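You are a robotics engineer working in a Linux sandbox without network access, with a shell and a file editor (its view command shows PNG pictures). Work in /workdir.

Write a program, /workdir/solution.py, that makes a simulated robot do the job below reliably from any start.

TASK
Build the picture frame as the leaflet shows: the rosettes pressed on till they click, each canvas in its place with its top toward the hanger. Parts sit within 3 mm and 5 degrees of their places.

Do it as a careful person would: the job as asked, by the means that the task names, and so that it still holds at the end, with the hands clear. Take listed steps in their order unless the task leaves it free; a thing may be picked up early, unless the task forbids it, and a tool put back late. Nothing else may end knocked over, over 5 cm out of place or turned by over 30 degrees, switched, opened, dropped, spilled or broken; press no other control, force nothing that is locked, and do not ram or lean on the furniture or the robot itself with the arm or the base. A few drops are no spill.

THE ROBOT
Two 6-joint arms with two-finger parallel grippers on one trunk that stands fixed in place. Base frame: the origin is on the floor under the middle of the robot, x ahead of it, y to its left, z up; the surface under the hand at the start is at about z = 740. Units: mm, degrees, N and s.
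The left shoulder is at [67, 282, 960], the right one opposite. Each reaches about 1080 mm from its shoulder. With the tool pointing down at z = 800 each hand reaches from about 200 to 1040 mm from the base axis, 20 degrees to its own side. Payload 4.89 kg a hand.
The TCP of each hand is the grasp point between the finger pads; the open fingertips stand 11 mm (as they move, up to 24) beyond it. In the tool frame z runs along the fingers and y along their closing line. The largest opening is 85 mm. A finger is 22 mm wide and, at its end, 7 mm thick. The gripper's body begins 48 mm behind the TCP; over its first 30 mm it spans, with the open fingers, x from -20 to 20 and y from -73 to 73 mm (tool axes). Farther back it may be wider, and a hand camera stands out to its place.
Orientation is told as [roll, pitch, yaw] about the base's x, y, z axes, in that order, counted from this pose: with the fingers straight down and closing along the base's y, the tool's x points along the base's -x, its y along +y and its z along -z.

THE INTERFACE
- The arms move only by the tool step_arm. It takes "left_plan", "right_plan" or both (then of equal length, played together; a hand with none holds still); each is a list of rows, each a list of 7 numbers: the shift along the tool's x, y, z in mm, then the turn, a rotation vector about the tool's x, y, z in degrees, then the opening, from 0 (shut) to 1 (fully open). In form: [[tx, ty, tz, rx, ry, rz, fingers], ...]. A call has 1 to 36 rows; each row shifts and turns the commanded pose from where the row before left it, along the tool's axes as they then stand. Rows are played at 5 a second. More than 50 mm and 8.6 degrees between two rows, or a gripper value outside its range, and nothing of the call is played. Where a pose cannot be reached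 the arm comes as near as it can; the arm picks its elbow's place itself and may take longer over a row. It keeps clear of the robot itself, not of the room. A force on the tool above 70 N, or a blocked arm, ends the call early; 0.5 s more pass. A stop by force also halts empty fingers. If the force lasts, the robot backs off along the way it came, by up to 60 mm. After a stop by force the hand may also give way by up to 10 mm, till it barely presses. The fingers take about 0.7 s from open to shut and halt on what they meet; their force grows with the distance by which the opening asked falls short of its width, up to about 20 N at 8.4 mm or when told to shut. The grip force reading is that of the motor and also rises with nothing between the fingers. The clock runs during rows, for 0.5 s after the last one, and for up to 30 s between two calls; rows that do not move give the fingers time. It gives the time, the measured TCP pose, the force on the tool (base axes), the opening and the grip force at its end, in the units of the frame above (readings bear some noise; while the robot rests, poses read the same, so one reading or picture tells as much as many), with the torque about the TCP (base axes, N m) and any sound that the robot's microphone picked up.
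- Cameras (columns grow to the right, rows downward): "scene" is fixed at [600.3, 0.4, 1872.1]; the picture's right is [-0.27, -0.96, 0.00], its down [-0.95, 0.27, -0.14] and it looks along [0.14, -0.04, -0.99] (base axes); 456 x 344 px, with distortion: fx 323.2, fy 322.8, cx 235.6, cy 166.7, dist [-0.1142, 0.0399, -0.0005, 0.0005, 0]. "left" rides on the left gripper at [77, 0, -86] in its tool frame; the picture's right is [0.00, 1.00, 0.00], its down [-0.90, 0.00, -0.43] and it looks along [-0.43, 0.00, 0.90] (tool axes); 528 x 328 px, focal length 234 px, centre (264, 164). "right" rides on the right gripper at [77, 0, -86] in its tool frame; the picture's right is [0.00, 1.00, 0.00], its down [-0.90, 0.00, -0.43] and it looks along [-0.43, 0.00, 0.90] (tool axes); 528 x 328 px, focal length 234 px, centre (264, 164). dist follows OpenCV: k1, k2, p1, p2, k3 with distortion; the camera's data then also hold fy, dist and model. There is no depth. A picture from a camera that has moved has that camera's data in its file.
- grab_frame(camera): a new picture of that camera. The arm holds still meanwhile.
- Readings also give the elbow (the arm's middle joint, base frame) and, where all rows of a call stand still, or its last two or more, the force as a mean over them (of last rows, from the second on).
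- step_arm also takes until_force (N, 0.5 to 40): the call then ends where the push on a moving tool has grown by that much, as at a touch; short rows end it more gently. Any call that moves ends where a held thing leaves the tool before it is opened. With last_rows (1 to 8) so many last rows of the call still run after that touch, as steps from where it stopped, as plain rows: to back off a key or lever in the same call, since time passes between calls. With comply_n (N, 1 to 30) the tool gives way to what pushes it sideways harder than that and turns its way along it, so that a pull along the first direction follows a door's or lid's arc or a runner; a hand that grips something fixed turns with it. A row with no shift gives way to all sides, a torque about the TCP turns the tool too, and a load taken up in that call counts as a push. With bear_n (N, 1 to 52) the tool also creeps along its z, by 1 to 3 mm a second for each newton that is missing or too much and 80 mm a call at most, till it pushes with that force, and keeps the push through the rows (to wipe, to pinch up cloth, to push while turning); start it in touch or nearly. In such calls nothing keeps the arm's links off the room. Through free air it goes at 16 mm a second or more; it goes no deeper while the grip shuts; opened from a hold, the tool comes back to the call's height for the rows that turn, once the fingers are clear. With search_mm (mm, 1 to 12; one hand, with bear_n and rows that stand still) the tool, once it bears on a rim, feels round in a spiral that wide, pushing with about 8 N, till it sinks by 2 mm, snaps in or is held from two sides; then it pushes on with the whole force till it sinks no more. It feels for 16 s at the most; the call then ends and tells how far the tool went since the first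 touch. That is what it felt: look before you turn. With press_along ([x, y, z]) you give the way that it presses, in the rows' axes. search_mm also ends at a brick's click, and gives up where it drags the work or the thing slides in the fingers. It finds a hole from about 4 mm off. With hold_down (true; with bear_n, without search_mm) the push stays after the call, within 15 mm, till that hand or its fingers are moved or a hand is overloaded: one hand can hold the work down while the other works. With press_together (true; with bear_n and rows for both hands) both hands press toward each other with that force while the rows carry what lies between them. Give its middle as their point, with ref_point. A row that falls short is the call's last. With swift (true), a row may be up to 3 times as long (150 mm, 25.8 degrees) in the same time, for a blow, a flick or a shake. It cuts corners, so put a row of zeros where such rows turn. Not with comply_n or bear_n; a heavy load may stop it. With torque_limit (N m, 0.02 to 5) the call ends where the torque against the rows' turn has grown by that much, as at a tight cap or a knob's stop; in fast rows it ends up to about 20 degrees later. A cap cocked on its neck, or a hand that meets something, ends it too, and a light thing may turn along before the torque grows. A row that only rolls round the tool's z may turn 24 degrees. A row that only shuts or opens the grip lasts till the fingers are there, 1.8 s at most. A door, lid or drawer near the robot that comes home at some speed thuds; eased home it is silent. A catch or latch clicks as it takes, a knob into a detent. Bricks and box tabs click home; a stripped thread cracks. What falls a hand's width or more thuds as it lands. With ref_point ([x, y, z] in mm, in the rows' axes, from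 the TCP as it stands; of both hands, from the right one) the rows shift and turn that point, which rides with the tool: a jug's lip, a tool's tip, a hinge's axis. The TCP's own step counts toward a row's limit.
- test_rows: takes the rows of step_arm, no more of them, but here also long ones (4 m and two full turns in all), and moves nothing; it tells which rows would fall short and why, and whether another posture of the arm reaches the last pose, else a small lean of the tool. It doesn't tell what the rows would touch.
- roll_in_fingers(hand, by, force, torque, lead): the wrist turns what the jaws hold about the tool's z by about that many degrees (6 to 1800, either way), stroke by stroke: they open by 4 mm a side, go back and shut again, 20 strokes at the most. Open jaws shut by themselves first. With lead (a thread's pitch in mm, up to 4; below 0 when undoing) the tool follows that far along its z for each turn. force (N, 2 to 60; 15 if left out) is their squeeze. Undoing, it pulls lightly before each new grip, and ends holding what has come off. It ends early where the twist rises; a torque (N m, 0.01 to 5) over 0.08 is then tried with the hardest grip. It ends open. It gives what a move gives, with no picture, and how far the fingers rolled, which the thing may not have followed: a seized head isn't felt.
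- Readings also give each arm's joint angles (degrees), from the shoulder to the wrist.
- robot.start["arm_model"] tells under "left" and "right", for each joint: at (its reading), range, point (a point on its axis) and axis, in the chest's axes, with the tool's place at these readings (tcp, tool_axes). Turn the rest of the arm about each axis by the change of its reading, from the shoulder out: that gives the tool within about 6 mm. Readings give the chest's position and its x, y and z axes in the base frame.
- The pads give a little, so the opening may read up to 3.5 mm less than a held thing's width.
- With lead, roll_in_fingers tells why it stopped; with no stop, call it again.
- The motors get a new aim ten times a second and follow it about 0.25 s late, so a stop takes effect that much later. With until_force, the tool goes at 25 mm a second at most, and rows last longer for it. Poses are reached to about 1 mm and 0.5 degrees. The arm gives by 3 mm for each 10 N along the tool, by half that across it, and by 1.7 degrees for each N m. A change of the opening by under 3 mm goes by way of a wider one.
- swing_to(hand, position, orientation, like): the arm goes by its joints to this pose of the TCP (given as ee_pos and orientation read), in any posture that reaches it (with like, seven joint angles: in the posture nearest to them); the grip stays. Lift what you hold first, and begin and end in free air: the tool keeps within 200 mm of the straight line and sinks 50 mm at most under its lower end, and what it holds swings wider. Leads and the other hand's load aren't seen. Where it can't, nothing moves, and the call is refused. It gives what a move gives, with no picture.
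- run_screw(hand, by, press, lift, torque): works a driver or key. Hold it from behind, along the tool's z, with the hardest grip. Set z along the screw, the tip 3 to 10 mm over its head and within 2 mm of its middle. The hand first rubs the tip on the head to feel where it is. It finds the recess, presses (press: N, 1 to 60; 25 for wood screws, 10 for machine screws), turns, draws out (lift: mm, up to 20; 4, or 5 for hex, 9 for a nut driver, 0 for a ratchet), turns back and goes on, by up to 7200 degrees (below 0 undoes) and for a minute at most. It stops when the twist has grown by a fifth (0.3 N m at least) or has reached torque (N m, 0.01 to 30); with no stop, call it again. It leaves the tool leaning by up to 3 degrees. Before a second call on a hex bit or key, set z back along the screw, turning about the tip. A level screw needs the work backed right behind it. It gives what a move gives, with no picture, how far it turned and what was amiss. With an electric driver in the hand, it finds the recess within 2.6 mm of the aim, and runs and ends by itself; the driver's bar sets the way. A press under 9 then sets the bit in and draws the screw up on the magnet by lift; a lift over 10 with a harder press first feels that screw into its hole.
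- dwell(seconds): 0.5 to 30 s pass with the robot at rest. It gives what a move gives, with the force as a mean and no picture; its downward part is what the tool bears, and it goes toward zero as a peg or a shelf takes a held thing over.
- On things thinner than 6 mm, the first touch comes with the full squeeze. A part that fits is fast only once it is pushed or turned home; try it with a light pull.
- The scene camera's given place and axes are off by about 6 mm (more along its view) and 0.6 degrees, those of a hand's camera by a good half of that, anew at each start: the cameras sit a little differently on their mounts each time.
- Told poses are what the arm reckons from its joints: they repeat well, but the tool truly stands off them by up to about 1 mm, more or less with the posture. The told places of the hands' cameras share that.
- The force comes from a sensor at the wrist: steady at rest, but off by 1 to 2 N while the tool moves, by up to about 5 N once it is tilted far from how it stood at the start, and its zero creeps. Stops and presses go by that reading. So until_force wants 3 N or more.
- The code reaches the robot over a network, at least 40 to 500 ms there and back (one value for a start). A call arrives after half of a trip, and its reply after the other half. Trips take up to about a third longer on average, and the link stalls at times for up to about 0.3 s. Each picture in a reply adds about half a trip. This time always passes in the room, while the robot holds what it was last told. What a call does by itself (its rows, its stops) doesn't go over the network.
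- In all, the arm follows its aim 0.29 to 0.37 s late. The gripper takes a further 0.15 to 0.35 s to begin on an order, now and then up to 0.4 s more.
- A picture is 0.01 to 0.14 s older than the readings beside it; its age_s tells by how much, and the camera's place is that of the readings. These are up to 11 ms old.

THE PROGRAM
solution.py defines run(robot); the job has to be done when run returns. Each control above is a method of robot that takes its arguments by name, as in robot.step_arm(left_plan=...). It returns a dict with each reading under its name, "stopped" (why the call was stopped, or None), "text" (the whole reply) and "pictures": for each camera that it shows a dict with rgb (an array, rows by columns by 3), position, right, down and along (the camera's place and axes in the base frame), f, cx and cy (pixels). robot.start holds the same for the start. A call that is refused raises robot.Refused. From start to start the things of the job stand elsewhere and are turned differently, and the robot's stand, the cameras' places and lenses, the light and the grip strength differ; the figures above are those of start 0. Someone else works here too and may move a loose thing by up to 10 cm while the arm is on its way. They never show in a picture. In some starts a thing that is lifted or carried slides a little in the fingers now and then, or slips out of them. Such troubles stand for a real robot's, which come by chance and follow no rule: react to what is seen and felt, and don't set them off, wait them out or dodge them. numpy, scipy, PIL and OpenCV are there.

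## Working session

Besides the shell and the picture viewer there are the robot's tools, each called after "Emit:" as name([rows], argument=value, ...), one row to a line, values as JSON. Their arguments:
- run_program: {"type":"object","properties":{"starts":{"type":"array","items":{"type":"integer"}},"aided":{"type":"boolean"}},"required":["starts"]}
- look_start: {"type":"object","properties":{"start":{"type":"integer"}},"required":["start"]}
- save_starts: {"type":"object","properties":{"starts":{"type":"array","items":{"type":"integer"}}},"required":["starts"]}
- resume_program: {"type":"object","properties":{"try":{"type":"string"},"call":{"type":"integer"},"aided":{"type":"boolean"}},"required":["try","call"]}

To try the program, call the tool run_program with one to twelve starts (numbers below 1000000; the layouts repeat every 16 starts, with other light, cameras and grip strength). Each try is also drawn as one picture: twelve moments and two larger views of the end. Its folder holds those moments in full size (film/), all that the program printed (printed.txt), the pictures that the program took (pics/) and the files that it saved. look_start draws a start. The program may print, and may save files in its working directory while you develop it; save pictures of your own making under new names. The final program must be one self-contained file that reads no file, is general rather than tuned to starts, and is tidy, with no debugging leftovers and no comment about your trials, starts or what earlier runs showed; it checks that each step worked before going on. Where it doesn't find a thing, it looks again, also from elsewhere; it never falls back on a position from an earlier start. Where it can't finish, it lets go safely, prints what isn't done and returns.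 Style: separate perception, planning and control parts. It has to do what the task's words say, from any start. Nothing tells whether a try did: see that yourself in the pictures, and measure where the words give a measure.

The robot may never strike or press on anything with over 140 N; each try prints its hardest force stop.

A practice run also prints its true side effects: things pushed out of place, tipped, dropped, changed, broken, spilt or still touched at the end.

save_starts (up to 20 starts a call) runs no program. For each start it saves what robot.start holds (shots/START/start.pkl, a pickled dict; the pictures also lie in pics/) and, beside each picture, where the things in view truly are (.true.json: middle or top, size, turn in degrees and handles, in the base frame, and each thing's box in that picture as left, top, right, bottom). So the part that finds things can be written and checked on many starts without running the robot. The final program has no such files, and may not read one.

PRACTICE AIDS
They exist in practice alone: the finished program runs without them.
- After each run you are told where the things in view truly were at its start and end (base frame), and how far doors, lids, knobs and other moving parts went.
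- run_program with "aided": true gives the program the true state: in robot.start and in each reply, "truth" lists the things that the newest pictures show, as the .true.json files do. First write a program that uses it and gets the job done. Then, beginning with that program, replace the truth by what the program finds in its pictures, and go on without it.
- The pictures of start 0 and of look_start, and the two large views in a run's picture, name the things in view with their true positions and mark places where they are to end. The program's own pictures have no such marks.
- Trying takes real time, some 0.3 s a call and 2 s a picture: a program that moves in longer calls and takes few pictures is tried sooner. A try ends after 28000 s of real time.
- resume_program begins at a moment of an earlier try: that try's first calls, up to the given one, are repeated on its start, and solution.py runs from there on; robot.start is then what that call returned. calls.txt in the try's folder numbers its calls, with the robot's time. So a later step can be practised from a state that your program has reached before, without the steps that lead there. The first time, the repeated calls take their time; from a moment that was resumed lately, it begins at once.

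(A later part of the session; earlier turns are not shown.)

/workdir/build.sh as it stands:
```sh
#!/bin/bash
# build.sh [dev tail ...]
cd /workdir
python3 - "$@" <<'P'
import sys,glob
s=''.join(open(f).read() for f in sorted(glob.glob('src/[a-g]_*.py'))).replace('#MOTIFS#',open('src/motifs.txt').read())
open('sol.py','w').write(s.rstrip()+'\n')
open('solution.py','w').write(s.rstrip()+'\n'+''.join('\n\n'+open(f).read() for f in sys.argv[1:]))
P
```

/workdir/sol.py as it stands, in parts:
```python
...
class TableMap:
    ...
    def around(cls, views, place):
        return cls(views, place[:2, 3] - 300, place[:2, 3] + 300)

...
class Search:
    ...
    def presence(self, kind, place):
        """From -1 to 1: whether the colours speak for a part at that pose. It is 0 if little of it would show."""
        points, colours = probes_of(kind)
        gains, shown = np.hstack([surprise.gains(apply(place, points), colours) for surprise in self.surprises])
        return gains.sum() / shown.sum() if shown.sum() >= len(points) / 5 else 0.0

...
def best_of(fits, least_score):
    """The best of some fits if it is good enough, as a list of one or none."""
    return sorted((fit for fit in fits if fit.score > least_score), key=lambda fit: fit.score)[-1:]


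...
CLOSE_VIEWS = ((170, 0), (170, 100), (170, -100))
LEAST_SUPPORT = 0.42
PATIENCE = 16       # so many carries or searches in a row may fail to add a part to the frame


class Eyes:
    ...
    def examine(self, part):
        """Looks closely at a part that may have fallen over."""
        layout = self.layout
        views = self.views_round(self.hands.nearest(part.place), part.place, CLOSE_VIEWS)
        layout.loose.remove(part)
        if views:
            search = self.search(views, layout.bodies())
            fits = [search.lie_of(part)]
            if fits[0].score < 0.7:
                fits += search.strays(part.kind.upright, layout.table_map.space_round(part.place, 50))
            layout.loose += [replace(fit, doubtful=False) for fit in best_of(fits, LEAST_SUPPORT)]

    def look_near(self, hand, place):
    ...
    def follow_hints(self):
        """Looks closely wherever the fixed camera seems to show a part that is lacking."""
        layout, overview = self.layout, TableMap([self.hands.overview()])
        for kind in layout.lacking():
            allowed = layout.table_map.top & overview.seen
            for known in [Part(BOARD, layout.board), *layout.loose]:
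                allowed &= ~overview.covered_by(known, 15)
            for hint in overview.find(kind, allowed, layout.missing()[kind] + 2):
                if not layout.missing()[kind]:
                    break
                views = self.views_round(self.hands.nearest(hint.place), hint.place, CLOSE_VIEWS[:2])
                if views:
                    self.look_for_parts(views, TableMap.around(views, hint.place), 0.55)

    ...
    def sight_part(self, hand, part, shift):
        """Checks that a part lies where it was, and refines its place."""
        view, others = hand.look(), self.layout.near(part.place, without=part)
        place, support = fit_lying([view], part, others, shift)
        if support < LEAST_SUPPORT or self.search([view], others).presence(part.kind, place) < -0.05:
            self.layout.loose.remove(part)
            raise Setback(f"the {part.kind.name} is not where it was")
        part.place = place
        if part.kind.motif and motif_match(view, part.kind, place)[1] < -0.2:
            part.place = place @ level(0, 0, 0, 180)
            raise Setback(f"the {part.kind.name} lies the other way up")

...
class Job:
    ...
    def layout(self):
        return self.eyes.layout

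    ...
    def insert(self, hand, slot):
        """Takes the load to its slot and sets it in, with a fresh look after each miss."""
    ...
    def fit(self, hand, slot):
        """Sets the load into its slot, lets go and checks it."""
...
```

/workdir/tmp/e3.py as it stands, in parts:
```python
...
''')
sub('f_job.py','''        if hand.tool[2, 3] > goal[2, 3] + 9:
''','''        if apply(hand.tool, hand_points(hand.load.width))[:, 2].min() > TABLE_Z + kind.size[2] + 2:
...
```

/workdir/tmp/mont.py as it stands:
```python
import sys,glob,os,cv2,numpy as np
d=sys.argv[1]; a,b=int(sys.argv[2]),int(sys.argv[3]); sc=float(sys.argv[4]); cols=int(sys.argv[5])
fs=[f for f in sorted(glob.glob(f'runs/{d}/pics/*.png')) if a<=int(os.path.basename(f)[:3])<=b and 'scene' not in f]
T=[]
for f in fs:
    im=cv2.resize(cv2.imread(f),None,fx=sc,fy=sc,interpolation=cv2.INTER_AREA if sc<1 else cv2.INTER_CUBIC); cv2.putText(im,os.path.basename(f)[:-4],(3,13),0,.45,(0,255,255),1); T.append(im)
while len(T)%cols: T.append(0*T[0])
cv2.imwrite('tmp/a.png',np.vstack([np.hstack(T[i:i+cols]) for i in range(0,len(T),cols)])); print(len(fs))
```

```bash
cd /workdir && grep -h -H "STANCE" runs/02[3-8]_start*/log.txt | awk '$NF<0.52' | sed 's/runs.//;s/.log.txt//' | sort -k1,1 | awk '{print $NF, $0}' | sort -rn | cut -d' ' -f2- | head -40; grep -h "STANCE" runs/02[3-8]_start*/log.txt | wc -l; cat dv.py | head -30
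```

```text
025_start38:[126] STANCE short rail on its side [45, 46, 47] [ 786. -393.] z0.0 tilt 0 0.50
023_start61:[311] STANCE rosette [94, 95, 96] [ 706. -125.] z0.0 tilt 0 0.49
023_start51:[362] STANCE long divider [133, 134, 135] [700.  -1.] z0.0 tilt 0 0.49
023_start49:[121] STANCE long rail on its side [48, 49, 50] [728. 243.] z7.8 tilt 0 0.45
023_start49:[107] STANCE long rail on its back [41, 42, 43] [738. 228.] z7.6 tilt 0 0.45
025_start38:[291] STANCE rosette on its side [103, 104, 105] [855. 115.] z11.1 tilt 0 0.43
025_start47:[118] STANCE short rail on its side [43, 44, 45] [ 751. -354.] z0.0 tilt 0 0.42
023_start64:[350] STANCE long rail on its side [152, 153, 154] [881. 217.] z17.4 tilt 0 0.42
023_start64:[134] STANCE long rail on its side [52, 53, 54] [881. 217.] z17.4 tilt 0 0.41
023_start53:[440] STANCE short divider on its side [136, 137, 138] [874.  24.] z10.8 tilt 0 0.40
023_start64:[430] STANCE long rail on its side [188, 189, 190] [882. 216.] z17.4 tilt 0 0.39
023_start64:[400] STANCE long rail on its side [174, 175, 176] [883. 216.] z17.4 tilt 0 0.39
023_start64:[296] STANCE long rail on its side [127, 128, 129] [881. 217.] z17.4 tilt 0 0.38
023_start64:[236] STANCE long rail on its side [99, 100, 101] [881. 217.] z17.4 tilt 0 0.38
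023_start64:[212] STANCE long rail [88, 89, 90] [877. 214.] z17.4 tilt 0 0.38
028_start51:[284] STANCE long divider [99, 100, 101] [701.  -0.] z0.0 tilt 0 0.37
025_start64:[116] STANCE short rail [41, 42, 43] [ 754. -320.] z12.6 tilt 0 0.36
023_start64:[104] STANCE long rail on its back [38, 39, 40] [883. 229.] z17.4 tilt 0 0.35
023_start64:[320] STANCE long rail [138, 139, 140] [879. 221.] z17.4 tilt 0 0.34
023_start64:[182] STANCE long rail [74, 75, 76] [878. 216.] z17.4 tilt 0 0.33
023_start64:[490] STANCE long rail on its back [216, 217, 218] [892. 234.] z17.4 tilt 0 0.30
023_start64:[266] STANCE long rail on its side [113, 114, 115] [878. 218.] z17.4 tilt 0 0.30
023_start64:[158] STANCE long rail [63, 64, 65] [879. 216.] z17.4 tilt 0 0.30
023_start64:[370] STANCE long rail on its side [160, 161, 162] [883. 216.] z17.4 tilt 0 0.29
023_start64:[460] STANCE long rail on its side [202, 203, 204] [880. 212.] z17.4 tilt 0 0.28
023_start61:[83] STANCE rosette on its side [30, 31, 32] [ 939. -428.] z0.0 tilt 0 0.20
023_start51:[262] STANCE rosette [101, 102, 103] [ 668. -460.] z13.4 tilt 0 0.08
023_start51:[224] STANCE rosette [86, 87, 88] [ 680. -214.] z13.4 tilt 0 0.08
025_start64:[82] STANCE rosette on its side [30, 31, 32] [ 948. -393.] z0.0 tilt 0 0.05
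023_start51:[696] STANCE sunflower canvas [240, 241, 242] [ 790. -708.] z0.0 tilt 0 0.03
023_start51:[1077] STANCE sunflower canvas [413, 414, 415] [ 790. -707.] z0.0 tilt 0 0.03
028_start51:[390] STANCE short divider [143, 144, 145] [607.  32.] z0.0 tilt 0 -0.01
023_start53:[234] STANCE rosette on its side [75, 76, 77] [ 832. -114.] z10.9 tilt 0 -0.12
025_start38:[82] STANCE rosette [30, 31, 32] [ 988. -332.] z0.0 tilt 0 -0.42
260
"""dv.py RUN scale cols n... : views with fitted outlines -> tmp/a.png"""
import sys,pickle,glob
from sol import *
KINDS={k.name:k for k in [BOARD]+[k for s in SLOTS for k in stances_of(s.kind)]}
def load(run):
    d=glob.glob(f'/workdir/runs/{run}*')[0] if not run.startswith('/') else run
    return pickle.load(open(d+'/dev.pkl','rb'))
def mkview(v,cam=None):
    w=View.__new__(View); w.tool=v['tool']; w.gap=v['gap']; w.rgb=v['rgb']; w.focal=v['focal']; w.centre=v['centre']; w.size=np.array(v['rgb'].shape[1::-1]); w.camera=cam or Camera(v['mount'],v['table']); w.n=v['n']; return w
def occ(f): return [(KINDS[n].shape,p) for n,p in f['occ']]
def draw(w,items,sc,label=''):
    im=cv2.resize(w.rgb[...,::-1],None,fx=sc,fy=sc,interpolation=cv2.INTER_CUBIC)
    for kind,place,oc,col in items:
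        pts,*_=w.visible_edges(kind.shape,place,oc)
        for u,v in (w.project(pts)+.5)*sc-.5: cv2.circle(im,(int(round(u)),int(round(v))),1 if sc>1.4 else 0,col,-1)
    cv2.putText(im,label,(4,16),0,.55,(0,0,255),2); return im
def tile(ims,cols):
    while len(ims)%cols: ims.append(ims[0]*0)
    cv2.imwrite('/workdir/tmp/a.png',np.vstack([np.hstack(ims[i:i+cols]) for i in range(0,len(ims),cols)]))
if __name__=='__main__':
    D=load(sys.argv[1]); sc=float(sys.argv[2]); ims=[]
    for a in sys.argv[4:]:
        v=D['views'][int(a.rstrip('p'))]; w=mkview(v)
        ims.append(draw(w,[] if a.endswith('p') else [(KINDS[f['kind']],f['after'],occ(f),(255,0,255) if f['what']=='board' else (255,255,0)) for f in v['fits']],sc,a))
    tile(ims,int(sys.argv[3]))
```

```bash
cd /workdir && python3 dv.py 028_start51 1.0 3 99 100 101 130 131 147 174 175 173
```

```text
(no output)
```

View /workdir/tmp/a.png

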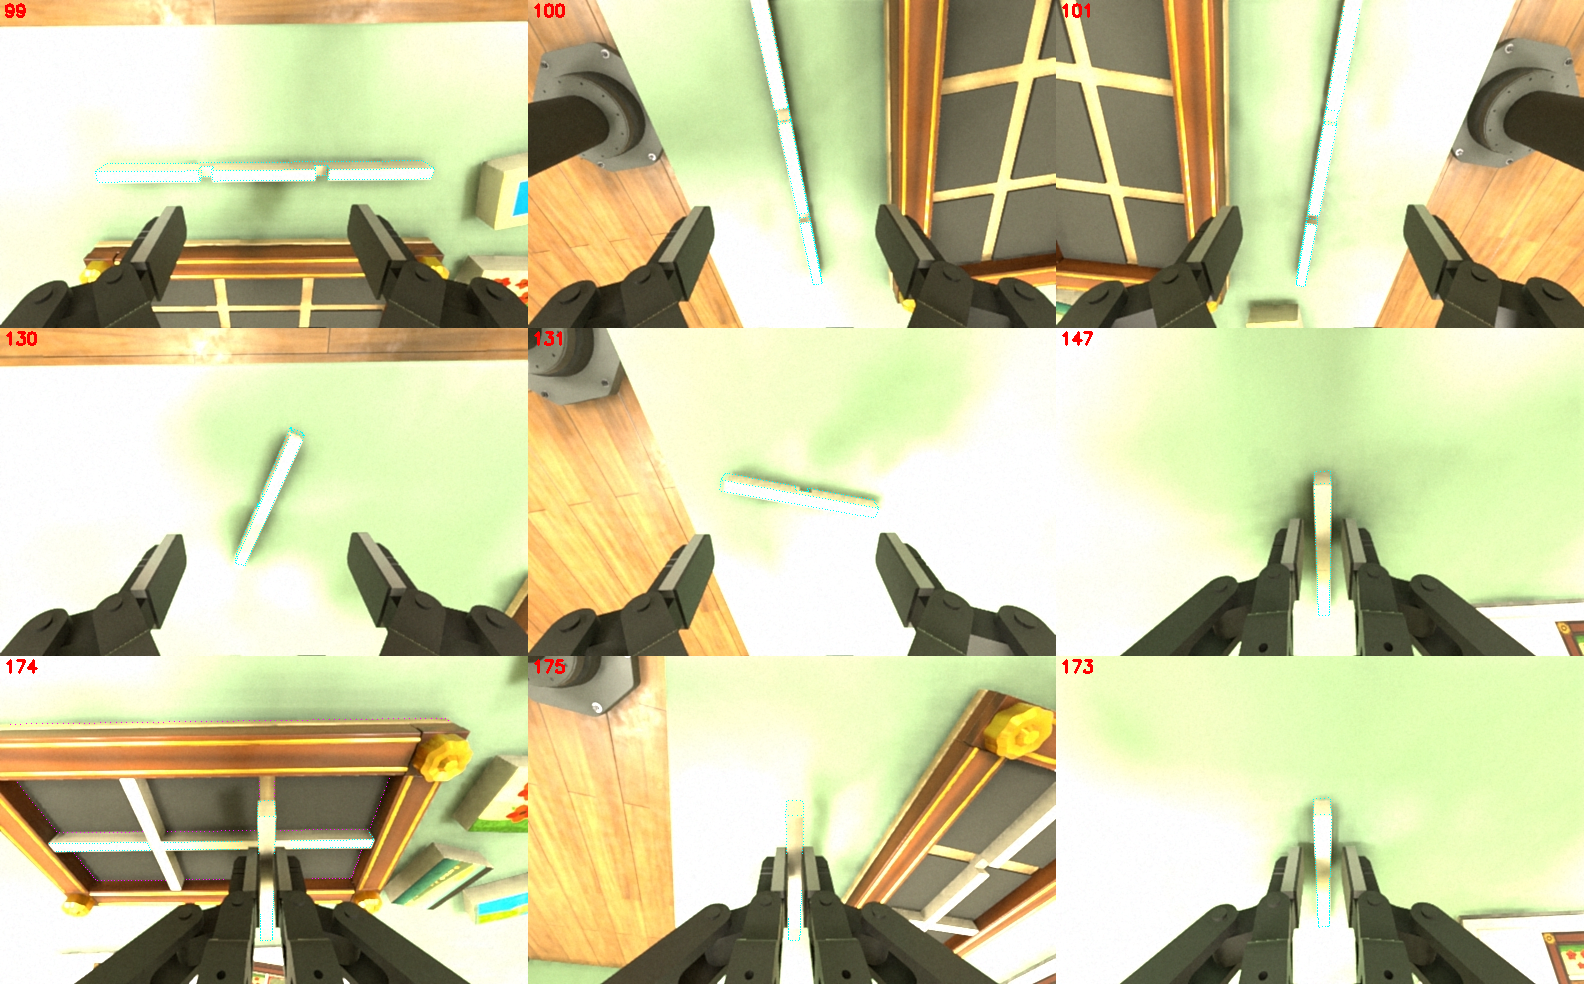

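```bash
cd /workdir && python3 - <<'P'
import sys; sys.path.insert(0,'tmp'); from ed import *
sub('f_job.py','''        """Checks that a part lies where it was, and refines its place."""''',
 '''        """Checks that a part lies where it was, and refines its place. Clear edges outweigh doubtful colours."""''')
sub('f_job.py','''.presence(part.kind, place) < -0.05:''','''.presence(part.kind, place) < 0.1 - 0.35 * support:''')
sub('f_job.py','''            layout.loose += [replace(fit, doubtful=False) for fit in best_of(fits, LEAST_SUPPORT)]
''','''            layout.loose += [replace(fit, doubtful=False) for fit in best_of(fits, FAINT_SUPPORT)
                             if fit.score > LEAST_SUPPORT or not fit.is_stray]
''')
sub('f_job.py','''TableMap.around(views, hint.place), 0.55)''','''TableMap.around(views, hint.place), FAINT_SUPPORT)''')
sub('f_job.py','''LEAST_SUPPORT = 0.42
PATIENCE = 16       #''','''LEAST_SUPPORT = 0.42
FAINT_SUPPORT = 0.3     # enough for a part that lies upright where it is expected; a dazzled camera shows few edges
PATIENCE = 16           #''')
P
./build.sh && cmp sol.py solution.py && python3 tmp/unused.py; awk 'length>120' sol.py; cp -r src bak/src_029; cp solution.py bak/solution_029.py; diff bak/solution_027.py solution.py
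```

```text
never read: ['_', '__iter__']
undefined: []
637a638,649
> class Overview(View):
>     """A picture of the fixed camera over the table, rid of its distortion. It is coarse and a few cm off."""
> 
>     def __init__(self, picture):
>         lens = np.array([[picture["f"], 0, picture["cx"]], [0, picture["fy"], picture["cy"]], [0, 0, 1]])
>         rgb = cv2.undistort(picture["rgb"], lens, np.array(picture["dist"], float))
>         super().__init__({**picture, "rgb": rgb}, Camera(pose(rotation=CAMERA_MOUNT[:3, :3])), picture["position"], 0)
> 
>     def free_pixels(self):
>         return np.pad(np.ones(self.size[::-1] - 4, np.uint8), 2)
> 
> 
1596a1609,1612
>     def lacking(self):
>         """The missing kinds that the present step needs."""
>         return [kind for kind in self.missing() if any(slot.kind is kind for slot in self.open_slots())]
> 
2087a2104
>         self.robot = robot
2100a2118,2125
>     def nearest(self, place):
>         return self.use("left" if place[1, 3] > 0 else "right")
> 
>     def overview(self):
>         """A picture of the fixed camera, with both hands out of its way."""
>         self.park()
>         return Overview(self.robot.grab_frame(camera="scene")["pictures"]["scene"])
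> 
2135c2160,2161
< PATIENCE = 16       # so many carries or searches in a row may fail to add a part to the frame
---
> FAINT_SUPPORT = 0.3     # enough for a part that lies upright where it is expected; a dazzled camera shows few edges
> PATIENCE = 16           # so many carries or searches in a row may fail to add a part to the frame
2220c2246
<         for kind in {slot.kind for slot in layout.open_slots()} & set(layout.missing()):
---
>         for kind in layout.lacking():
2227,2228c2253
<         hand = self.hands.use("left" if part.place[1, 3] > 0 else "right")
<         views = self.views_round(hand, part.place, CLOSE_VIEWS)
---
>         views = self.views_round(self.hands.nearest(part.place), part.place, CLOSE_VIEWS)
2235c2260,2261
<             layout.loose += [replace(fit, doubtful=False) for fit in best_of(fits, LEAST_SUPPORT)]
---
>             layout.loose += [replace(fit, doubtful=False) for fit in best_of(fits, FAINT_SUPPORT)
>                              if fit.score > LEAST_SUPPORT or not fit.is_stray]
2251a2278,2291
>     def follow_hints(self):
>         """Looks closely wherever the fixed camera seems to show a part that is lacking."""
>         layout, overview = self.layout, TableMap([self.hands.overview()])
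>         for kind in layout.lacking():
>             allowed = layout.table_map.top & overview.seen
>             for known in [Part(BOARD, layout.board), *layout.loose]:
>                 allowed &= ~overview.covered_by(known, 15)
>             for hint in overview.find(kind, allowed, layout.missing()[kind] + 2):
>                 if not layout.missing()[kind]:
>                     break
>                 views = self.views_round(self.hands.nearest(hint.place), hint.place, CLOSE_VIEWS[:2])
>                 if views:
>                     self.look_for_parts(views, TableMap.around(views, hint.place), FAINT_SUPPORT)
> 
2255c2295,2297
<         if self.layout.missing():
---
>         if self.layout.lacking():
>             self.follow_hints()
>         if self.layout.lacking():
2260c2302
<         """Checks that a part lies where it was, and refines its place."""
---
>         """Checks that a part lies where it was, and refines its place. Clear edges outweigh doubtful colours."""
2263c2305
<         if support < LEAST_SUPPORT or self.search([view], others).presence(part.kind, place) < -0.05:
---
>         if support < LEAST_SUPPORT or self.search([view], others).presence(part.kind, place) < 0.1 - 0.35 * support:
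2557,2558c2599
<         slots = self.layout.open_slots()
<         if not slots:
---
>         if not self.layout.open_slots():
2562c2603
<         if any(self.layout.missing()[slot.kind] for slot in slots):
---
>         if self.layout.lacking():
2564d2604
<             slots = self.layout.open_slots()
2566a2607
>         slots = self.layout.open_slots()
```

Emit:
run_program(starts=[224,225,226,227,228,229,230,231,232,233,234,235], aided=false)

```text
start 224: the program ran to its end; ended at 1048 s after 489 calls; force stops 0; side effects: none; picture: runs/029_start224/film.png
truly, at the start (base frame, mm): backing board middle [906.0, -50.0, 754.0], turned -90.0 degrees; long frame rail middle [715.0, -80.0, 747.0], turned -85.0 degrees; short frame rail middle [936.0, -232.0, 747.0], turned 2.0 degrees; long frame rail middle [782.0, -15.0, 747.0], turned -89.0 degrees; short frame rail middle [917.0, -325.0, 747.0], turned -41.0 degrees; long divider middle [1041.0, 38.0, 746.0], turned -86.0 degrees; short divider middle [751.0, -367.0, 746.0], turned -122.0 degrees; short divider middle [716.0, -512.0, 746.0], turned 74.0 degrees; small hill canvas middle [751.0, 300.0, 749.0], turned -105.0 degrees; small palm canvas middle [982.0, 162.0, 749.0], turned 88.0 degrees; small sunflower canvas middle [1008.0, 365.0, 749.0], turned -40.0 degrees; small harbour canvas middle [726.0, 188.0, 749.0], turned 136.0 degrees; small cat canvas middle [867.0, 262.0, 749.0], turned 4.0 degrees; small poppy canvas middle [891.0, 166.0, 749.0], turned 132.0 degrees; corner rosette middle [787.0, -267.0, 747.0], turned -52.0 degrees; corner rosette middle [975.0, -495.0, 747.0], turned 52.0 degrees
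truly, at the end (base frame, mm): backing board middle [898.0, -64.0, 754.0], turned -91.0 degrees; long frame rail middle [955.0, -65.0, 755.0], turned 89.0 degrees; short frame rail middle [889.0, 64.0, 755.0], turned -1.0 degrees; long frame rail middle [819.0, -63.0, 755.0], turned 89.0 degrees; short frame rail middle [885.0, -192.0, 755.0], turned 179.0 degrees; long divider middle [886.0, -64.0, 754.0], turned -91.0 degrees; short divider middle [887.0, -24.0, 754.0], turned 179.0 degrees; short divider middle [886.0, -103.0, 754.0], turned -1.0 degrees; small hill canvas middle [917.0, 16.0, 760.0], turned -91.0 degrees; small palm canvas middle [917.0, -63.0, 765.0], turned -91.0 degrees; small sunflower canvas middle [915.0, -144.0, 760.0], turned -90.0 degrees; small harbour canvas middle [857.0, 17.0, 760.0], turned -91.0 degrees; small cat canvas middle [856.0, -63.0, 760.0], turned -91.0 degrees; small poppy canvas middle [849.0, -143.0, 766.0], turned -91.0 degrees; corner rosette middle [817.0, -190.0, 769.0], turned -136.0 degrees; corner rosette middle [953.0, -192.0, 769.0], turned -46.0 degrees
the right camera's views of the board do not agree
the fingers did not get round the short rail
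the poppy canvas has left the fingers
the palm canvas has left the fingers
the poppy canvas does not show in its place
the frame is built

start 225: the program ran to its end; ended at 763 s after 359 calls; force stops 0; side effects: none; picture: runs/029_start225/film.png
truly, at the start (base frame, mm): backing board middle [856.0, 8.0, 754.0], turned -90.0 degrees; long frame rail middle [669.0, -48.0, 747.0], turned 85.0 degrees; short frame rail middle [862.0, -206.0, 747.0], turned 4.0 degrees; long frame rail middle [731.0, 2.0, 747.0], turned -90.0 degrees; short frame rail middle [879.0, -260.0, 747.0], turned 0.0 degrees; long divider middle [994.0, -16.0, 746.0], turned -97.0 degrees; short divider middle [840.0, -318.0, 746.0], turned 8.0 degrees; short divider middle [756.0, -431.0, 746.0], turned -149.0 degrees; small hill canvas middle [785.0, 301.0, 749.0], turned -58.0 degrees; small palm canvas middle [942.0, 194.0, 749.0], turned -1.0 degrees; small sunflower canvas middle [890.0, 307.0, 749.0], turned -156.0 degrees; small harbour canvas middle [863.0, 406.0, 749.0], turned -60.0 degrees; small cat canvas middle [675.0, 379.0, 749.0], turned 8.0 degrees; small poppy canvas middle [685.0, 215.0, 749.0], turned -70.0 degrees; corner rosette middle [1105.0, -207.0, 747.0], turned 145.0 degrees; corner rosette middle [726.0, -190.0, 747.0], turned 39.0 degrees
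truly, at the end (base frame, mm): backing board middle [856.0, 8.0, 754.0], turned -90.0 degrees; long frame rail middle [913.0, 8.0, 755.0], turned -90.0 degrees; short frame rail middle [845.0, -119.0, 755.0], turned 0.0 degrees; long frame rail middle [777.0, 9.0, 755.0], turned 90.0 degrees; short frame rail middle [846.0, 136.0, 755.0], turned 180.0 degrees; long divider middle [844.0, 9.0, 754.0], turned -90.0 degrees; short divider middle [844.0, -31.0, 754.0], turned 180.0 degrees; short divider middle [845.0, 49.0, 754.0], turned 180.0 degrees; small hill canvas middle [876.0, 89.0, 760.0], turned -90.0 degrees; small palm canvas middle [876.0, 9.0, 760.0], turned -90.0 degrees; small sunflower canvas middle [874.0, -71.0, 760.0], turned -90.0 degrees; small harbour canvas middle [815.0, 89.0, 760.0], turned -90.0 degrees; small cat canvas middle [815.0, 10.0, 760.0], turned -90.0 degrees; small poppy canvas middle [814.0, -71.0, 760.0], turned -90.0 degrees; corner rosette middle [913.0, 135.0, 769.0], turned 44.0 degrees; corner rosette middle [778.0, 136.0, 769.0], turned -46.0 degrees
the frame is built

start 226: the program ran to its end; ended at 834 s after 375 calls; force stops 0; side effects: none; picture: runs/029_start226/film.png
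truly, at the start (base frame, mm): backing board middle [852.0, 106.0, 754.0], turned -90.0 degrees; long frame rail middle [665.0, 85.0, 747.0], turned -93.0 degrees; short frame rail middle [881.0, -140.0, 747.0], turned 6.0 degrees; long frame rail middle [727.0, 122.0, 747.0], turned -93.0 degrees; short frame rail middle [727.0, -410.0, 747.0], turned 74.0 degrees; long divider middle [989.0, 73.0, 746.0], turned 84.0 degrees; short divider middle [891.0, -336.0, 746.0], turned -83.0 degrees; short divider middle [735.0, -131.0, 746.0], turned -46.0 degrees; small hill canvas middle [811.0, 348.0, 749.0], turned 177.0 degrees; small palm canvas middle [665.0, 379.0, 749.0], turned 138.0 degrees; small sunflower canvas middle [930.0, 570.0, 749.0], turned -14.0 degrees; small harbour canvas middle [1057.0, 356.0, 749.0], turned 168.0 degrees; small cat canvas middle [950.0, 424.0, 749.0], turned -115.0 degrees; small poppy canvas middle [738.0, 563.0, 749.0], turned 119.0 degrees; corner rosette middle [740.0, -234.0, 747.0], turned -95.0 degrees; corner rosette middle [762.0, -290.0, 747.0], turned 101.0 degrees
truly, at the end (base frame, mm): backing board middle [853.0, 108.0, 754.0], turned -91.0 degrees; long frame rail middle [774.0, 109.0, 755.0], turned 89.0 degrees; short frame rail middle [843.0, 236.0, 755.0], turned 179.0 degrees; long frame rail middle [910.0, 107.0, 755.0], turned 89.0 degrees; short frame rail middle [839.0, -19.0, 755.0], turned -1.0 degrees; long divider middle [842.0, 107.0, 754.0], turned 89.0 degrees; short divider middle [841.0, 68.0, 754.0], turned 179.0 degrees; short divider middle [843.0, 147.0, 754.0], turned 180.0 degrees; small hill canvas middle [873.0, 188.0, 760.0], turned -91.0 degrees; small palm canvas middle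 [873.0, 107.0, 760.0], turned -90.0 degrees; small sunflower canvas middle [871.0, 28.0, 760.0], turned -91.0 degrees; small harbour canvas middle [812.0, 188.0, 760.0], turned -91.0 degrees; small cat canvas middle [812.0, 107.0, 760.0], turned -90.0 degrees; small poppy canvas middle [809.0, 29.0, 760.0], turned -91.0 degrees; corner rosette middle [776.0, 236.0, 769.0], turned -141.0 degrees; corner rosette middle [772.0, -19.0, 769.0], turned -1.0 degrees
the short rail has left the fingers
the frame is built

start 227: the program ran to its end; ended at 757 s after 364 calls; force stops 0; side effects: none; picture: runs/029_start227/film.png
truly, at the start (base frame, mm): backing board middle [856.0, 0.0, 754.0], turned -90.0 degrees; long frame rail middle [663.0, -31.0, 747.0], turned -89.0 degrees; short frame rail middle [963.0, -204.0, 747.0], turned 1.0 degrees; long frame rail middle [728.0, -1.0, 747.0], turned -93.0 degrees; short frame rail middle [917.0, -283.0, 747.0], turned -18.0 degrees; long divider middle [1003.0, 22.0, 746.0], turned 89.0 degrees; short divider middle [1027.0, -372.0, 746.0], turned -180.0 degrees; short divider middle [702.0, -369.0, 746.0], turned 158.0 degrees; small hill canvas middle [940.0, 283.0, 749.0], turned 121.0 degrees; small palm canvas middle [713.0, 198.0, 749.0], turned 105.0 degrees; small sunflower canvas middle [706.0, 359.0, 749.0], turned -96.0 degrees; small harbour canvas middle [906.0, 191.0, 749.0], turned -16.0 degrees; small cat canvas middle [802.0, 422.0, 749.0], turned 26.0 degrees; small poppy canvas middle [815.0, 215.0, 749.0], turned 88.0 degrees; corner rosette middle [674.0, -459.0, 747.0], turned -123.0 degrees; corner rosette middle [809.0, -229.0, 747.0], turned -160.0 degrees
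truly, at the end (base frame, mm): backing board middle [853.0, 1.0, 754.0], turned -89.0 degrees; long frame rail middle [910.0, 2.0, 755.0], turned 91.0 degrees; short frame rail middle [840.0, 129.0, 755.0], turned 1.0 degrees; long frame rail middle [773.0, 0.0, 755.0], turned 91.0 degrees; short frame rail middle [844.0, -126.0, 755.0], turned -179.0 degrees; long divider middle [841.0, 2.0, 754.0], turned 91.0 degrees; short divider middle [841.0, 41.0, 754.0], turned -179.0 degrees; short divider middle [842.0, -38.0, 754.0], turned 1.0 degrees; small hill canvas middle [872.0, 82.0, 760.0], turned -89.0 degrees; small palm canvas middle [872.0, 3.0, 760.0], turned -89.0 degrees; small sunflower canvas middle [872.0, -77.0, 760.0], turned -89.0 degrees; small harbour canvas middle [809.0, 82.0, 760.0], turned -89.0 degrees; small cat canvas middle [811.0, 2.0, 760.0], turned -89.0 degrees; small poppy canvas middle [811.0, -78.0, 760.0], turned -89.0 degrees; corner rosette middle [772.0, 127.0, 769.0], turned 135.0 degrees; corner rosette middle [776.0, -127.0, 769.0], turned 90.0 degrees
the frame is built

start 228: the program ran to its end; ended at 954 s after 380 calls; force stops 0; side effects: none; picture: runs/029_start228/film.png
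truly, at the start (base frame, mm): backing board middle [848.0, -100.0, 754.0], turned -88.0 degrees; long frame rail middle [657.0, -103.0, 747.0], turned -87.0 degrees; short frame rail middle [839.0, -368.0, 747.0], turned 68.0 degrees; long frame rail middle [712.0, -62.0, 747.0], turned -93.0 degrees; short frame rail middle [1033.0, -357.0, 747.0], turned -93.0 degrees; long divider middle [1000.0, -66.0, 746.0], turned -78.0 degrees; short divider middle [746.0, -580.0, 746.0], turned -53.0 degrees; short divider middle [947.0, -328.0, 746.0], turned 105.0 degrees; small hill canvas middle [810.0, 282.0, 749.0], turned 126.0 degrees; small palm canvas middle [754.0, 159.0, 749.0], turned 78.0 degrees; small sunflower canvas middle [974.0, 319.0, 749.0], turned 78.0 degrees; small harbour canvas middle [892.0, 129.0, 749.0], turned -125.0 degrees; small cat canvas middle [700.0, 301.0, 749.0], turned 140.0 degrees; small poppy canvas middle [995.0, 122.0, 749.0], turned -130.0 degrees; corner rosette middle [975.0, -513.0, 747.0], turned 110.0 degrees; corner rosette middle [864.0, -529.0, 747.0], turned 160.0 degrees
truly, at the end (base frame, mm): backing board middle [848.0, -100.0, 754.0], turned -88.0 degrees; long frame rail middle [769.0, -102.0, 755.0], turned 92.0 degrees; short frame rail middle [841.0, -228.0, 755.0], turned 2.0 degrees; long frame rail middle [905.0, -98.0, 755.0], turned 92.0 degrees; short frame rail middle [834.0, 27.0, 755.0], turned -178.0 degrees; long divider middle [838.0, -99.0, 754.0], turned -88.0 degrees; short divider middle [839.0, -139.0, 755.0], turned -178.0 degrees; short divider middle [836.0, -60.0, 755.0], turned 2.0 degrees; small hill canvas middle [865.0, -19.0, 760.0], turned -88.0 degrees; small palm canvas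 middle [867.0, -98.0, 760.0], turned -88.0 degrees; small sunflower canvas middle [870.0, -178.0, 760.0], turned -88.0 degrees; small harbour canvas middle [804.0, -20.0, 760.0], turned -88.0 degrees; small cat canvas middle [807.0, -100.0, 760.0], turned -88.0 degrees; small poppy canvas middle [808.0, -180.0, 760.0], turned -88.0 degrees; corner rosette middle [901.0, 29.0, 769.0], turned -178.0 degrees; corner rosette middle [909.0, -226.0, 769.0], turned 47.0 degrees
the frame is built

start 229: the program ran to its end; ended at 797 s after 389 calls; force stops 0; side effects: none; picture: runs/029_start229/film.png
truly, at the start (base frame, mm): backing board middle [844.0, -28.0, 754.0], turned -88.0 degrees; long frame rail middle [651.0, -118.0, 747.0], turned -89.0 degrees; short frame rail middle [699.0, -363.0, 747.0], turned 71.0 degrees; long frame rail middle [707.0, -58.0, 747.0], turned -89.0 degrees; short frame rail middle [885.0, -279.0, 747.0], turned -12.0 degrees; long divider middle [990.0, -104.0, 746.0], turned 81.0 degrees; short divider middle [1019.0, -302.0, 746.0], turned 108.0 degrees; short divider middle [1006.0, -440.0, 746.0], turned 80.0 degrees; small hill canvas middle [925.0, 383.0, 749.0], turned 161.0 degrees; small palm canvas middle [663.0, 145.0, 749.0], turned 11.0 degrees; small sunflower canvas middle [990.0, 135.0, 749.0], turned -94.0 degrees; small harbour canvas middle [961.0, 280.0, 749.0], turned -91.0 degrees; small cat canvas middle [876.0, 201.0, 749.0], turned 110.0 degrees; small poppy canvas middle [693.0, 259.0, 749.0], turned 151.0 degrees; corner rosette middle [773.0, -401.0, 747.0], turned 89.0 degrees; corner rosette middle [768.0, -543.0, 747.0], turned -170.0 degrees
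truly, at the end (base frame, mm): backing board middle [843.0, -27.0, 754.0], turned -88.0 degrees; long frame rail middle [900.0, -26.0, 755.0], turned 92.0 degrees; short frame rail middle [827.0, 100.0, 755.0], turned 2.0 degrees; long frame rail middle [764.0, -31.0, 755.0], turned 92.0 degrees; short frame rail middle [837.0, -155.0, 755.0], turned -178.0 degrees; long divider middle [831.0, -27.0, 754.0], turned 92.0 degrees; short divider middle [829.0, 13.0, 754.0], turned -178.0 degrees; short divider middle [833.0, -67.0, 754.0], turned 2.0 degrees; small hill canvas middle [858.0, 54.0, 760.0], turned -88.0 degrees; small palm canvas middle [862.0, -25.0, 760.0], turned -88.0 degrees; small sunflower canvas middle [864.0, -107.0, 760.0], turned -87.0 degrees; small harbour canvas middle [797.0, 52.0, 760.0], turned -88.0 degrees; small cat canvas middle [800.0, -28.0, 760.0], turned -88.0 degrees; small poppy canvas middle [803.0, -107.0, 760.0], turned -88.0 degrees; corner rosette middle [769.0, -158.0, 769.0], turned 1.0 degrees; corner rosette middle [904.0, -153.0, 769.0], turned 93.0 degrees
the frame is built

start 230: the program ran to its end; ended at 861 s after 399 calls; force stops 0; side effects: none; picture: runs/029_start230/film.png
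truly, at the start (base frame, mm): backing board middle [846.0, 27.0, 754.0], turned -90.0 degrees; long frame rail middle [656.0, -35.0, 747.0], turned -88.0 degrees; short frame rail middle [854.0, -178.0, 747.0], turned 13.0 degrees; long frame rail middle [715.0, -6.0, 747.0], turned -95.0 degrees; short frame rail middle [799.0, -269.0, 747.0], turned -1.0 degrees; long divider middle [980.0, -6.0, 746.0], turned -85.0 degrees; short divider middle [1000.0, -358.0, 746.0], turned -178.0 degrees; short divider middle [836.0, -484.0, 746.0], turned -178.0 degrees; small hill canvas middle [761.0, 264.0, 749.0], turned -174.0 degrees; small palm canvas middle [998.0, 225.0, 749.0], turned 88.0 degrees; small sunflower canvas middle [946.0, 370.0, 749.0], turned -106.0 degrees; small harbour canvas middle [921.0, 239.0, 749.0], turned -99.0 degrees; small cat canvas middle [714.0, 391.0, 749.0], turned 4.0 degrees; small poppy canvas middle [839.0, 369.0, 749.0], turned -154.0 degrees; corner rosette middle [961.0, -409.0, 747.0], turned 149.0 degrees; corner rosette middle [820.0, -393.0, 747.0], turned 56.0 degrees
truly, at the end (base frame, mm): backing board middle [845.0, 28.0, 754.0], turned -90.0 degrees; long frame rail middle [901.0, 28.0, 755.0], turned 90.0 degrees; short frame rail middle [834.0, -99.0, 755.0], turned 0.0 degrees; long frame rail middle [765.0, 28.0, 755.0], turned 90.0 degrees; short frame rail middle [833.0, 155.0, 755.0], turned -180.0 degrees; long divider middle [833.0, 29.0, 754.0], turned -90.0 degrees; short divider middle [833.0, 68.0, 754.0], turned -180.0 degrees; short divider middle [833.0, -11.0, 754.0], turned -180.0 degrees; small hill canvas middle [864.0, 108.0, 760.0], turned -90.0 degrees; small palm canvas middle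 [863.0, 28.0, 760.0], turned -89.0 degrees; small sunflower canvas middle [864.0, -51.0, 760.0], turned -90.0 degrees; small harbour canvas middle [803.0, 108.0, 760.0], turned -90.0 degrees; small cat canvas middle [803.0, 29.0, 760.0], turned -90.0 degrees; small poppy canvas middle [802.0, -51.0, 760.0], turned -90.0 degrees; corner rosette middle [902.0, -99.0, 769.0], turned 45.0 degrees; corner rosette middle [766.0, 155.0, 769.0], turned -136.0 degrees
the rosette has left the fingers
the left arm was stopped: stopped in row 15 (left hand): the held thing left the tool; the commanded pose is now the measured one
the frame is built

start 231: the program ran to its end; ended at 945 s after 394 calls; force stops 0; side effects: none; picture: runs/029_start231/film.png
truly, at the start (base frame, mm): backing board middle [872.0, -45.0, 754.0], turned -89.0 degrees; long frame rail middle [649.0, -69.0, 747.0], turned -93.0 degrees; short frame rail middle [1044.0, -230.0, 747.0], turned 94.0 degrees; long frame rail middle [734.0, -76.0, 747.0], turned -87.0 degrees; short frame rail middle [708.0, -497.0, 747.0], turned 130.0 degrees; long divider middle [1012.0, -16.0, 746.0], turned -93.0 degrees; short divider middle [1015.0, -404.0, 746.0], turned -152.0 degrees; short divider middle [888.0, -473.0, 746.0], turned 0.0 degrees; small hill canvas middle [852.0, 420.0, 749.0], turned -51.0 degrees; small palm canvas middle [678.0, 151.0, 749.0], turned -142.0 degrees; small sunflower canvas middle [1010.0, 364.0, 749.0], turned -61.0 degrees; small harbour canvas middle [904.0, 197.0, 749.0], turned -93.0 degrees; small cat canvas middle [788.0, 318.0, 749.0], turned -120.0 degrees; small poppy canvas middle [800.0, 179.0, 749.0], turned 42.0 degrees; corner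 rosette middle [909.0, -293.0, 747.0], turned 9.0 degrees; corner rosette middle [710.0, -381.0, 747.0], turned -136.0 degrees
truly, at the end (base frame, mm): backing board middle [871.0, -45.0, 754.0], turned -89.0 degrees; long frame rail middle [792.0, -47.0, 755.0], turned 91.0 degrees; short frame rail middle [858.0, 82.0, 755.0], turned -179.0 degrees; long frame rail middle [928.0, -44.0, 755.0], turned 91.0 degrees; short frame rail middle [863.0, -173.0, 755.0], turned 1.0 degrees; long divider middle [859.0, -45.0, 754.0], turned 91.0 degrees; short divider middle [859.0, -5.0, 754.0], turned -179.0 degrees; short divider middle [860.0, -85.0, 754.0], turned 1.0 degrees; small hill canvas middle [888.0, 35.0, 760.0], turned -88.0 degrees; small palm canvas middle [890.0, -44.0, 760.0], turned -88.0 degrees; small sunflower canvas middle [890.0, -124.0, 760.0], turned -88.0 degrees; small harbour canvas middle [827.0, 33.0, 760.0], turned -89.0 degrees; small cat canvas middle [829.0, -45.0, 760.0], turned -89.0 degrees; small poppy canvas middle [830.0, -125.0, 760.0], turned -89.0 degrees; corner rosette middle [930.0, -172.0, 769.0], turned -88.0 degrees; corner rosette middle [795.0, -175.0, 769.0], turned 137.0 degrees
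the frame is built

start 232: the program ran to its end; ended at 937 s after 405 calls; force stops 0; side effects: none; picture: runs/029_start232/film.png
truly, at the start (base frame, mm): backing board middle [855.0, -73.0, 754.0], turned -93.0 degrees; long frame rail middle [662.0, -138.0, 747.0], turned -85.0 degrees; short frame rail middle [891.0, -305.0, 747.0], turned 5.0 degrees; long frame rail middle [726.0, -94.0, 747.0], turned -91.0 degrees; short frame rail middle [882.0, -365.0, 747.0], turned -3.0 degrees; long divider middle [1031.0, -68.0, 746.0], turned 93.0 degrees; short divider middle [807.0, -452.0, 746.0], turned -176.0 degrees; short divider middle [717.0, -527.0, 746.0], turned -121.0 degrees; small hill canvas middle [987.0, 152.0, 749.0], turned -76.0 degrees; small palm canvas middle [751.0, 130.0, 749.0], turned 124.0 degrees; small sunflower canvas middle [882.0, 149.0, 749.0], turned 49.0 degrees; small harbour canvas middle [978.0, 308.0, 749.0], turned -177.0 degrees; small cat canvas middle [758.0, 282.0, 749.0], turned 98.0 degrees; small poppy canvas middle [658.0, 267.0, 749.0], turned 167.0 degrees; corner rosette middle [798.0, -255.0, 747.0], turned 83.0 degrees; corner rosette middle [837.0, -566.0, 747.0], turned -170.0 degrees
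truly, at the end (base frame, mm): backing board middle [928.0, -90.0, 754.0], turned -96.0 degrees; long frame rail middle [985.0, -97.0, 755.0], turned 84.0 degrees; short frame rail middle [905.0, -216.0, 755.0], turned -6.0 degrees; long frame rail middle [849.0, -83.0, 755.0], turned 84.0 degrees; short frame rail middle [931.0, 38.0, 755.0], turned -6.0 degrees; long divider middle [917.0, -88.0, 754.0], turned -96.0 degrees; short divider middle [913.0, -128.0, 754.0], turned 174.0 degrees; short divider middle [922.0, -49.0, 754.0], turned 174.0 degrees; small hill canvas middle [956.0, -13.0, 760.0], turned -96.0 degrees; small palm canvas middle [948.0, -91.0, 760.0], turned -96.0 degrees; small sunflower canvas middle [939.0, -170.0, 760.0], turned -96.0 degrees; small harbour canvas middle [895.0, -6.0, 760.0], turned -96.0 degrees; small cat canvas middle [888.0, -85.0, 760.0], turned -96.0 degrees; small poppy canvas middle [878.0, -166.0, 760.0], turned -96.0 degrees; corner rosette middle [997.0, 30.0, 769.0], turned 130.0 degrees; corner rosette middle [837.0, -209.0, 769.0], turned 84.0 degrees
the right camera's views of the board do not agree
the frame is built

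start 233: the program ran to its end; ended at 702 s after 353 calls; force stops 0; side effects: none; picture: runs/029_start233/film.png
truly, at the start (base frame, mm): backing board middle [853.0, 56.0, 754.0], turned -90.0 degrees; long frame rail middle [650.0, 17.0, 747.0], turned 78.0 degrees; short frame rail middle [753.0, -433.0, 747.0], turned 136.0 degrees; long frame rail middle [729.0, 43.0, 747.0], turned -88.0 degrees; short frame rail middle [939.0, -177.0, 747.0], turned 8.0 degrees; long divider middle [918.0, -115.0, 746.0], turned -177.0 degrees; short divider middle [837.0, -317.0, 746.0], turned 4.0 degrees; short divider middle [681.0, -297.0, 746.0], turned -1.0 degrees; small hill canvas middle [824.0, 299.0, 749.0], turned 41.0 degrees; small palm canvas middle [678.0, 239.0, 749.0], turned -100.0 degrees; small sunflower canvas middle [698.0, 377.0, 749.0], turned -55.0 degrees; small harbour canvas middle [973.0, 246.0, 749.0], turned -160.0 degrees; small cat canvas middle [993.0, 397.0, 749.0], turned -141.0 degrees; small poppy canvas middle [759.0, 494.0, 749.0], turned -123.0 degrees; corner rosette middle [819.0, -200.0, 747.0], turned -41.0 degrees; corner rosette middle [930.0, -315.0, 747.0], turned 167.0 degrees
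truly, at the end (base frame, mm): backing board middle [853.0, 55.0, 754.0], turned -90.0 degrees; long frame rail middle [910.0, 55.0, 755.0], turned -91.0 degrees; short frame rail middle [843.0, 183.0, 755.0], turned 0.0 degrees; long frame rail middle [774.0, 56.0, 755.0], turned 90.0 degrees; short frame rail middle [841.0, -72.0, 755.0], turned 0.0 degrees; long divider middle [842.0, 56.0, 754.0], turned -91.0 degrees; short divider middle [842.0, 16.0, 754.0], turned 180.0 degrees; short divider middle [843.0, 96.0, 754.0], turned 179.0 degrees; small hill canvas middle [873.0, 136.0, 760.0], turned -90.0 degrees; small palm canvas middle [872.0, 56.0, 760.0], turned -90.0 degrees; small sunflower canvas middle [872.0, -25.0, 760.0], turned -91.0 degrees; small harbour canvas middle [812.0, 135.0, 760.0], turned -91.0 degrees; small cat canvas middle [812.0, 56.0, 760.0], turned -90.0 degrees; small poppy canvas middle [812.0, -25.0, 760.0], turned -90.0 degrees; corner rosette middle [773.0, -72.0, 769.0], turned -136.0 degrees; corner rosette middle [909.0, -72.0, 769.0], turned 90.0 degrees
the frame is built

start 234: the program ran to its end; ended at 964 s after 424 calls; force stops 0; side effects: none; picture: runs/029_start234/film.png
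truly, at the start (base frame, mm): backing board middle [864.0, 10.0, 754.0], turned -85.0 degrees; long frame rail middle [654.0, 20.0, 747.0], turned -87.0 degrees; short frame rail middle [738.0, -221.0, 747.0], turned 178.0 degrees; long frame rail middle [728.0, -1.0, 747.0], turned 93.0 degrees; short frame rail middle [961.0, -215.0, 747.0], turned 29.0 degrees; long divider middle [1030.0, 74.0, 746.0], turned 86.0 degrees; short divider middle [932.0, -305.0, 746.0], turned -175.0 degrees; short divider middle [740.0, -480.0, 746.0], turned -27.0 degrees; small hill canvas middle [848.0, 309.0, 749.0], turned -107.0 degrees; small palm canvas middle [686.0, 228.0, 749.0], turned -7.0 degrees; small sunflower canvas middle [943.0, 274.0, 749.0], turned -89.0 degrees; small harbour canvas middle [663.0, 326.0, 749.0], turned -100.0 degrees; small cat canvas middle [882.0, 424.0, 749.0], turned 153.0 degrees; small poppy canvas middle [1039.0, 310.0, 749.0], turned -67.0 degrees; corner rosette middle [726.0, -171.0, 747.0], turned 64.0 degrees; corner rosette middle [751.0, -381.0, 747.0], turned -145.0 degrees
truly, at the end (base frame, mm): backing board middle [858.0, -45.0, 754.0], turned -92.0 degrees; long frame rail middle [780.0, -42.0, 755.0], turned 88.0 degrees; short frame rail middle [843.0, -173.0, 755.0], turned 178.0 degrees; long frame rail middle [915.0, -47.0, 755.0], turned -92.0 degrees; short frame rail middle [852.0, 83.0, 755.0], turned -2.0 degrees; long divider middle [848.0, -44.0, 754.0], turned 88.0 degrees; short divider middle [849.0, -4.0, 754.0], turned -2.0 degrees; short divider middle [846.0, -84.0, 754.0], turned 178.0 degrees; small hill canvas middle [880.0, 34.0, 760.0], turned -92.0 degrees; small palm canvas middle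 [878.0, -46.0, 760.0], turned -92.0 degrees; small sunflower canvas middle [875.0, -127.0, 760.0], turned -92.0 degrees; small harbour canvas middle [820.0, 36.0, 760.0], turned -92.0 degrees; small cat canvas middle [817.0, -44.0, 760.0], turned -92.0 degrees; small poppy canvas middle [814.0, -124.0, 760.0], turned -92.0 degrees; corner rosette middle [919.0, 80.0, 769.0], turned -1.0 degrees; corner rosette middle [775.0, -170.0, 769.0], turned 132.0 degrees
the right camera's views of the board do not agree
the frame is built

start 235: the program ran to its end; ended at 805 s after 380 calls; force stops 0; side effects: none; picture: runs/029_start235/film.png
truly, at the start (base frame, mm): backing board middle [843.0, 58.0, 754.0], turned -91.0 degrees; long frame rail middle [667.0, 61.0, 747.0], turned 85.0 degrees; short frame rail middle [838.0, -163.0, 747.0], turned 21.0 degrees; long frame rail middle [721.0, 50.0, 747.0], turned -90.0 degrees; short frame rail middle [974.0, -255.0, 747.0], turned -19.0 degrees; long divider middle [1019.0, 332.0, 746.0], turned 83.0 degrees; short divider middle [887.0, -380.0, 746.0], turned 32.0 degrees; short divider middle [737.0, -440.0, 746.0], turned -22.0 degrees; small hill canvas middle [887.0, 494.0, 749.0], turned -3.0 degrees; small palm canvas middle [664.0, 268.0, 749.0], turned 173.0 degrees; small sunflower canvas middle [898.0, 352.0, 749.0], turned 76.0 degrees; small harbour canvas middle [1002.0, 13.0, 749.0], turned 129.0 degrees; small cat canvas middle [675.0, 436.0, 749.0], turned -66.0 degrees; small poppy canvas middle [798.0, 405.0, 749.0], turned -163.0 degrees; corner rosette middle [651.0, -245.0, 747.0], turned -90.0 degrees; corner rosette middle [841.0, -245.0, 747.0], turned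 44.0 degrees
truly, at the end (base frame, mm): backing board middle [843.0, 60.0, 754.0], turned -92.0 degrees; long frame rail middle [764.0, 63.0, 755.0], turned -92.0 degrees; short frame rail middle [828.0, -67.0, 755.0], turned -2.0 degrees; long frame rail middle [900.0, 59.0, 755.0], turned 88.0 degrees; short frame rail middle [837.0, 188.0, 755.0], turned -2.0 degrees; long divider middle [832.0, 60.0, 754.0], turned -92.0 degrees; short divider middle [830.0, 21.0, 754.0], turned -2.0 degrees; short divider middle [834.0, 100.0, 754.0], turned 178.0 degrees; small hill canvas middle [865.0, 139.0, 760.0], turned -92.0 degrees; small palm canvas middle [863.0, 59.0, 760.0], turned -92.0 degrees; small sunflower canvas middle [859.0, -19.0, 760.0], turned -92.0 degrees; small harbour canvas middle [804.0, 141.0, 760.0], turned -92.0 degrees; small cat canvas middle [802.0, 61.0, 760.0], turned -92.0 degrees; small poppy canvas middle [798.0, -19.0, 760.0], turned -92.0 degrees; corner rosette middle [769.0, 190.0, 769.0], turned 178.0 degrees; corner rosette middle [895.0, -69.0, 769.0], turned -46.0 degrees
the frame is built
```

```bash
cd /workdir; ls runs/029_start224/pics | grep png | tail -48 | tr '\n' ' '; tail -110 runs/029_start224/calls.txt | awk '{printf "%s:%s:%s ", $1,$2,substr($4,1,4)} END{print ""}'; python3 tmp/mont.py 029_start224 440 560 0.6 5
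```

```text
378_left.png 381_left.png 385_left.png 388_left.png 391_left.png 393_left.png 396_left.png 401_left.png 404_left.png 407_left.png 409_left.png 412_left.png 416_left.png 425_right.png 428_right.png 432_right.png 435_right.png 439_right.png 442_left.png 445_left.png 450_left.png 458_right.png 461_right.png 466_right.png 471_right.png 474_right.png 476_right.png 479_left.png 482_left.png 486_left.png 488_left.png 490_left.png 493_left.png 495_left.png 498_left.png 502_left.png 509_right.png 512_right.png 518_right.png 521_right.png 524_right.png 526_right.png 528_right.png 530_right.png 532_right.png 535_right.png 537_right.png 539_right.png 380:771.0:step 381:773.1:step 382:773.2:grab 383:775.8:step 384:777.5:step 385:780.5:step 386:780.7:grab 387:783.4:step 388:788.9:step 389:789.1:grab 390:790.7:step 391:792.2:step 392:792.4:grab 393:801.1:step 394:806.0:step 395:806.1:grab 396:807.8:step 397:809.8:step 398:810.0:grab 399:812.5:step 400:814.1:step 401:822.2:step 402:824.7:step 403:824.8:grab 404:827.7:step 405:829.7:step 406:831.2:step 407:832.6:step 408:838.5:step 409:845.2:step 410:845.4:grab 411:847.1:step 412:849.1:step 413:849.3:grab 414:851.9:step 415:853.6:step 416:861.6:step 417:863.9:step 418:864.3:grab 419:867.0:step 420:869.4:step 421:870.9:step 422:874.6:step 423:874.8:grab 424:879.2:step 425:879.4:grab 426:886.8:step 427:887.0:grab 428:893.2:step 429:900.9:step 430:901.1:grab 431:902.6:step 432:904.7:step 433:904.9:grab 434:907.6:step 435:909.9:step 436:912.0:step 437:912.1:grab 438:914.6:step 439:914.8:grab 440:918.8:step 441:919.0:grab 442:925.8:step 443:925.9:grab 444:934.3:step 445:934.5:grab 446:936.0:step 447:938.1:step 448:938.3:grab 449:940.7:step 450:942.4:step 451:946.4:step 452:946.6:grab 453:949.4:step 454:951.4:step 455:953.4:step 456:954.8:step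 457:961.8:step 458:968.4:step 459:968.6:grab 460:970.2:step 461:972.3:step 462:972.5:grab 463:975.3:step 464:977.0:step 465:985.1:step 466:987.0:step 467:987.2:grab 468:990.0:step 469:995.2:step 470:995.4:grab 471:997.4:step 472:998.9:step 473:999.0:grab 474:1005.7:step 475:1005.9:grab 476:1009.8:step 477:1010.0:grab 478:1017.3:step 479:1017.5:grab 480:1021.8:step 481:1021.9:grab 482:1029.3:step 483:1029.5:grab 484:1034.6:step 485:1034.8:grab 486:1038.7:step 487:1038.9:grab 488:1043.7:step 489:1048.2:step 
30
```

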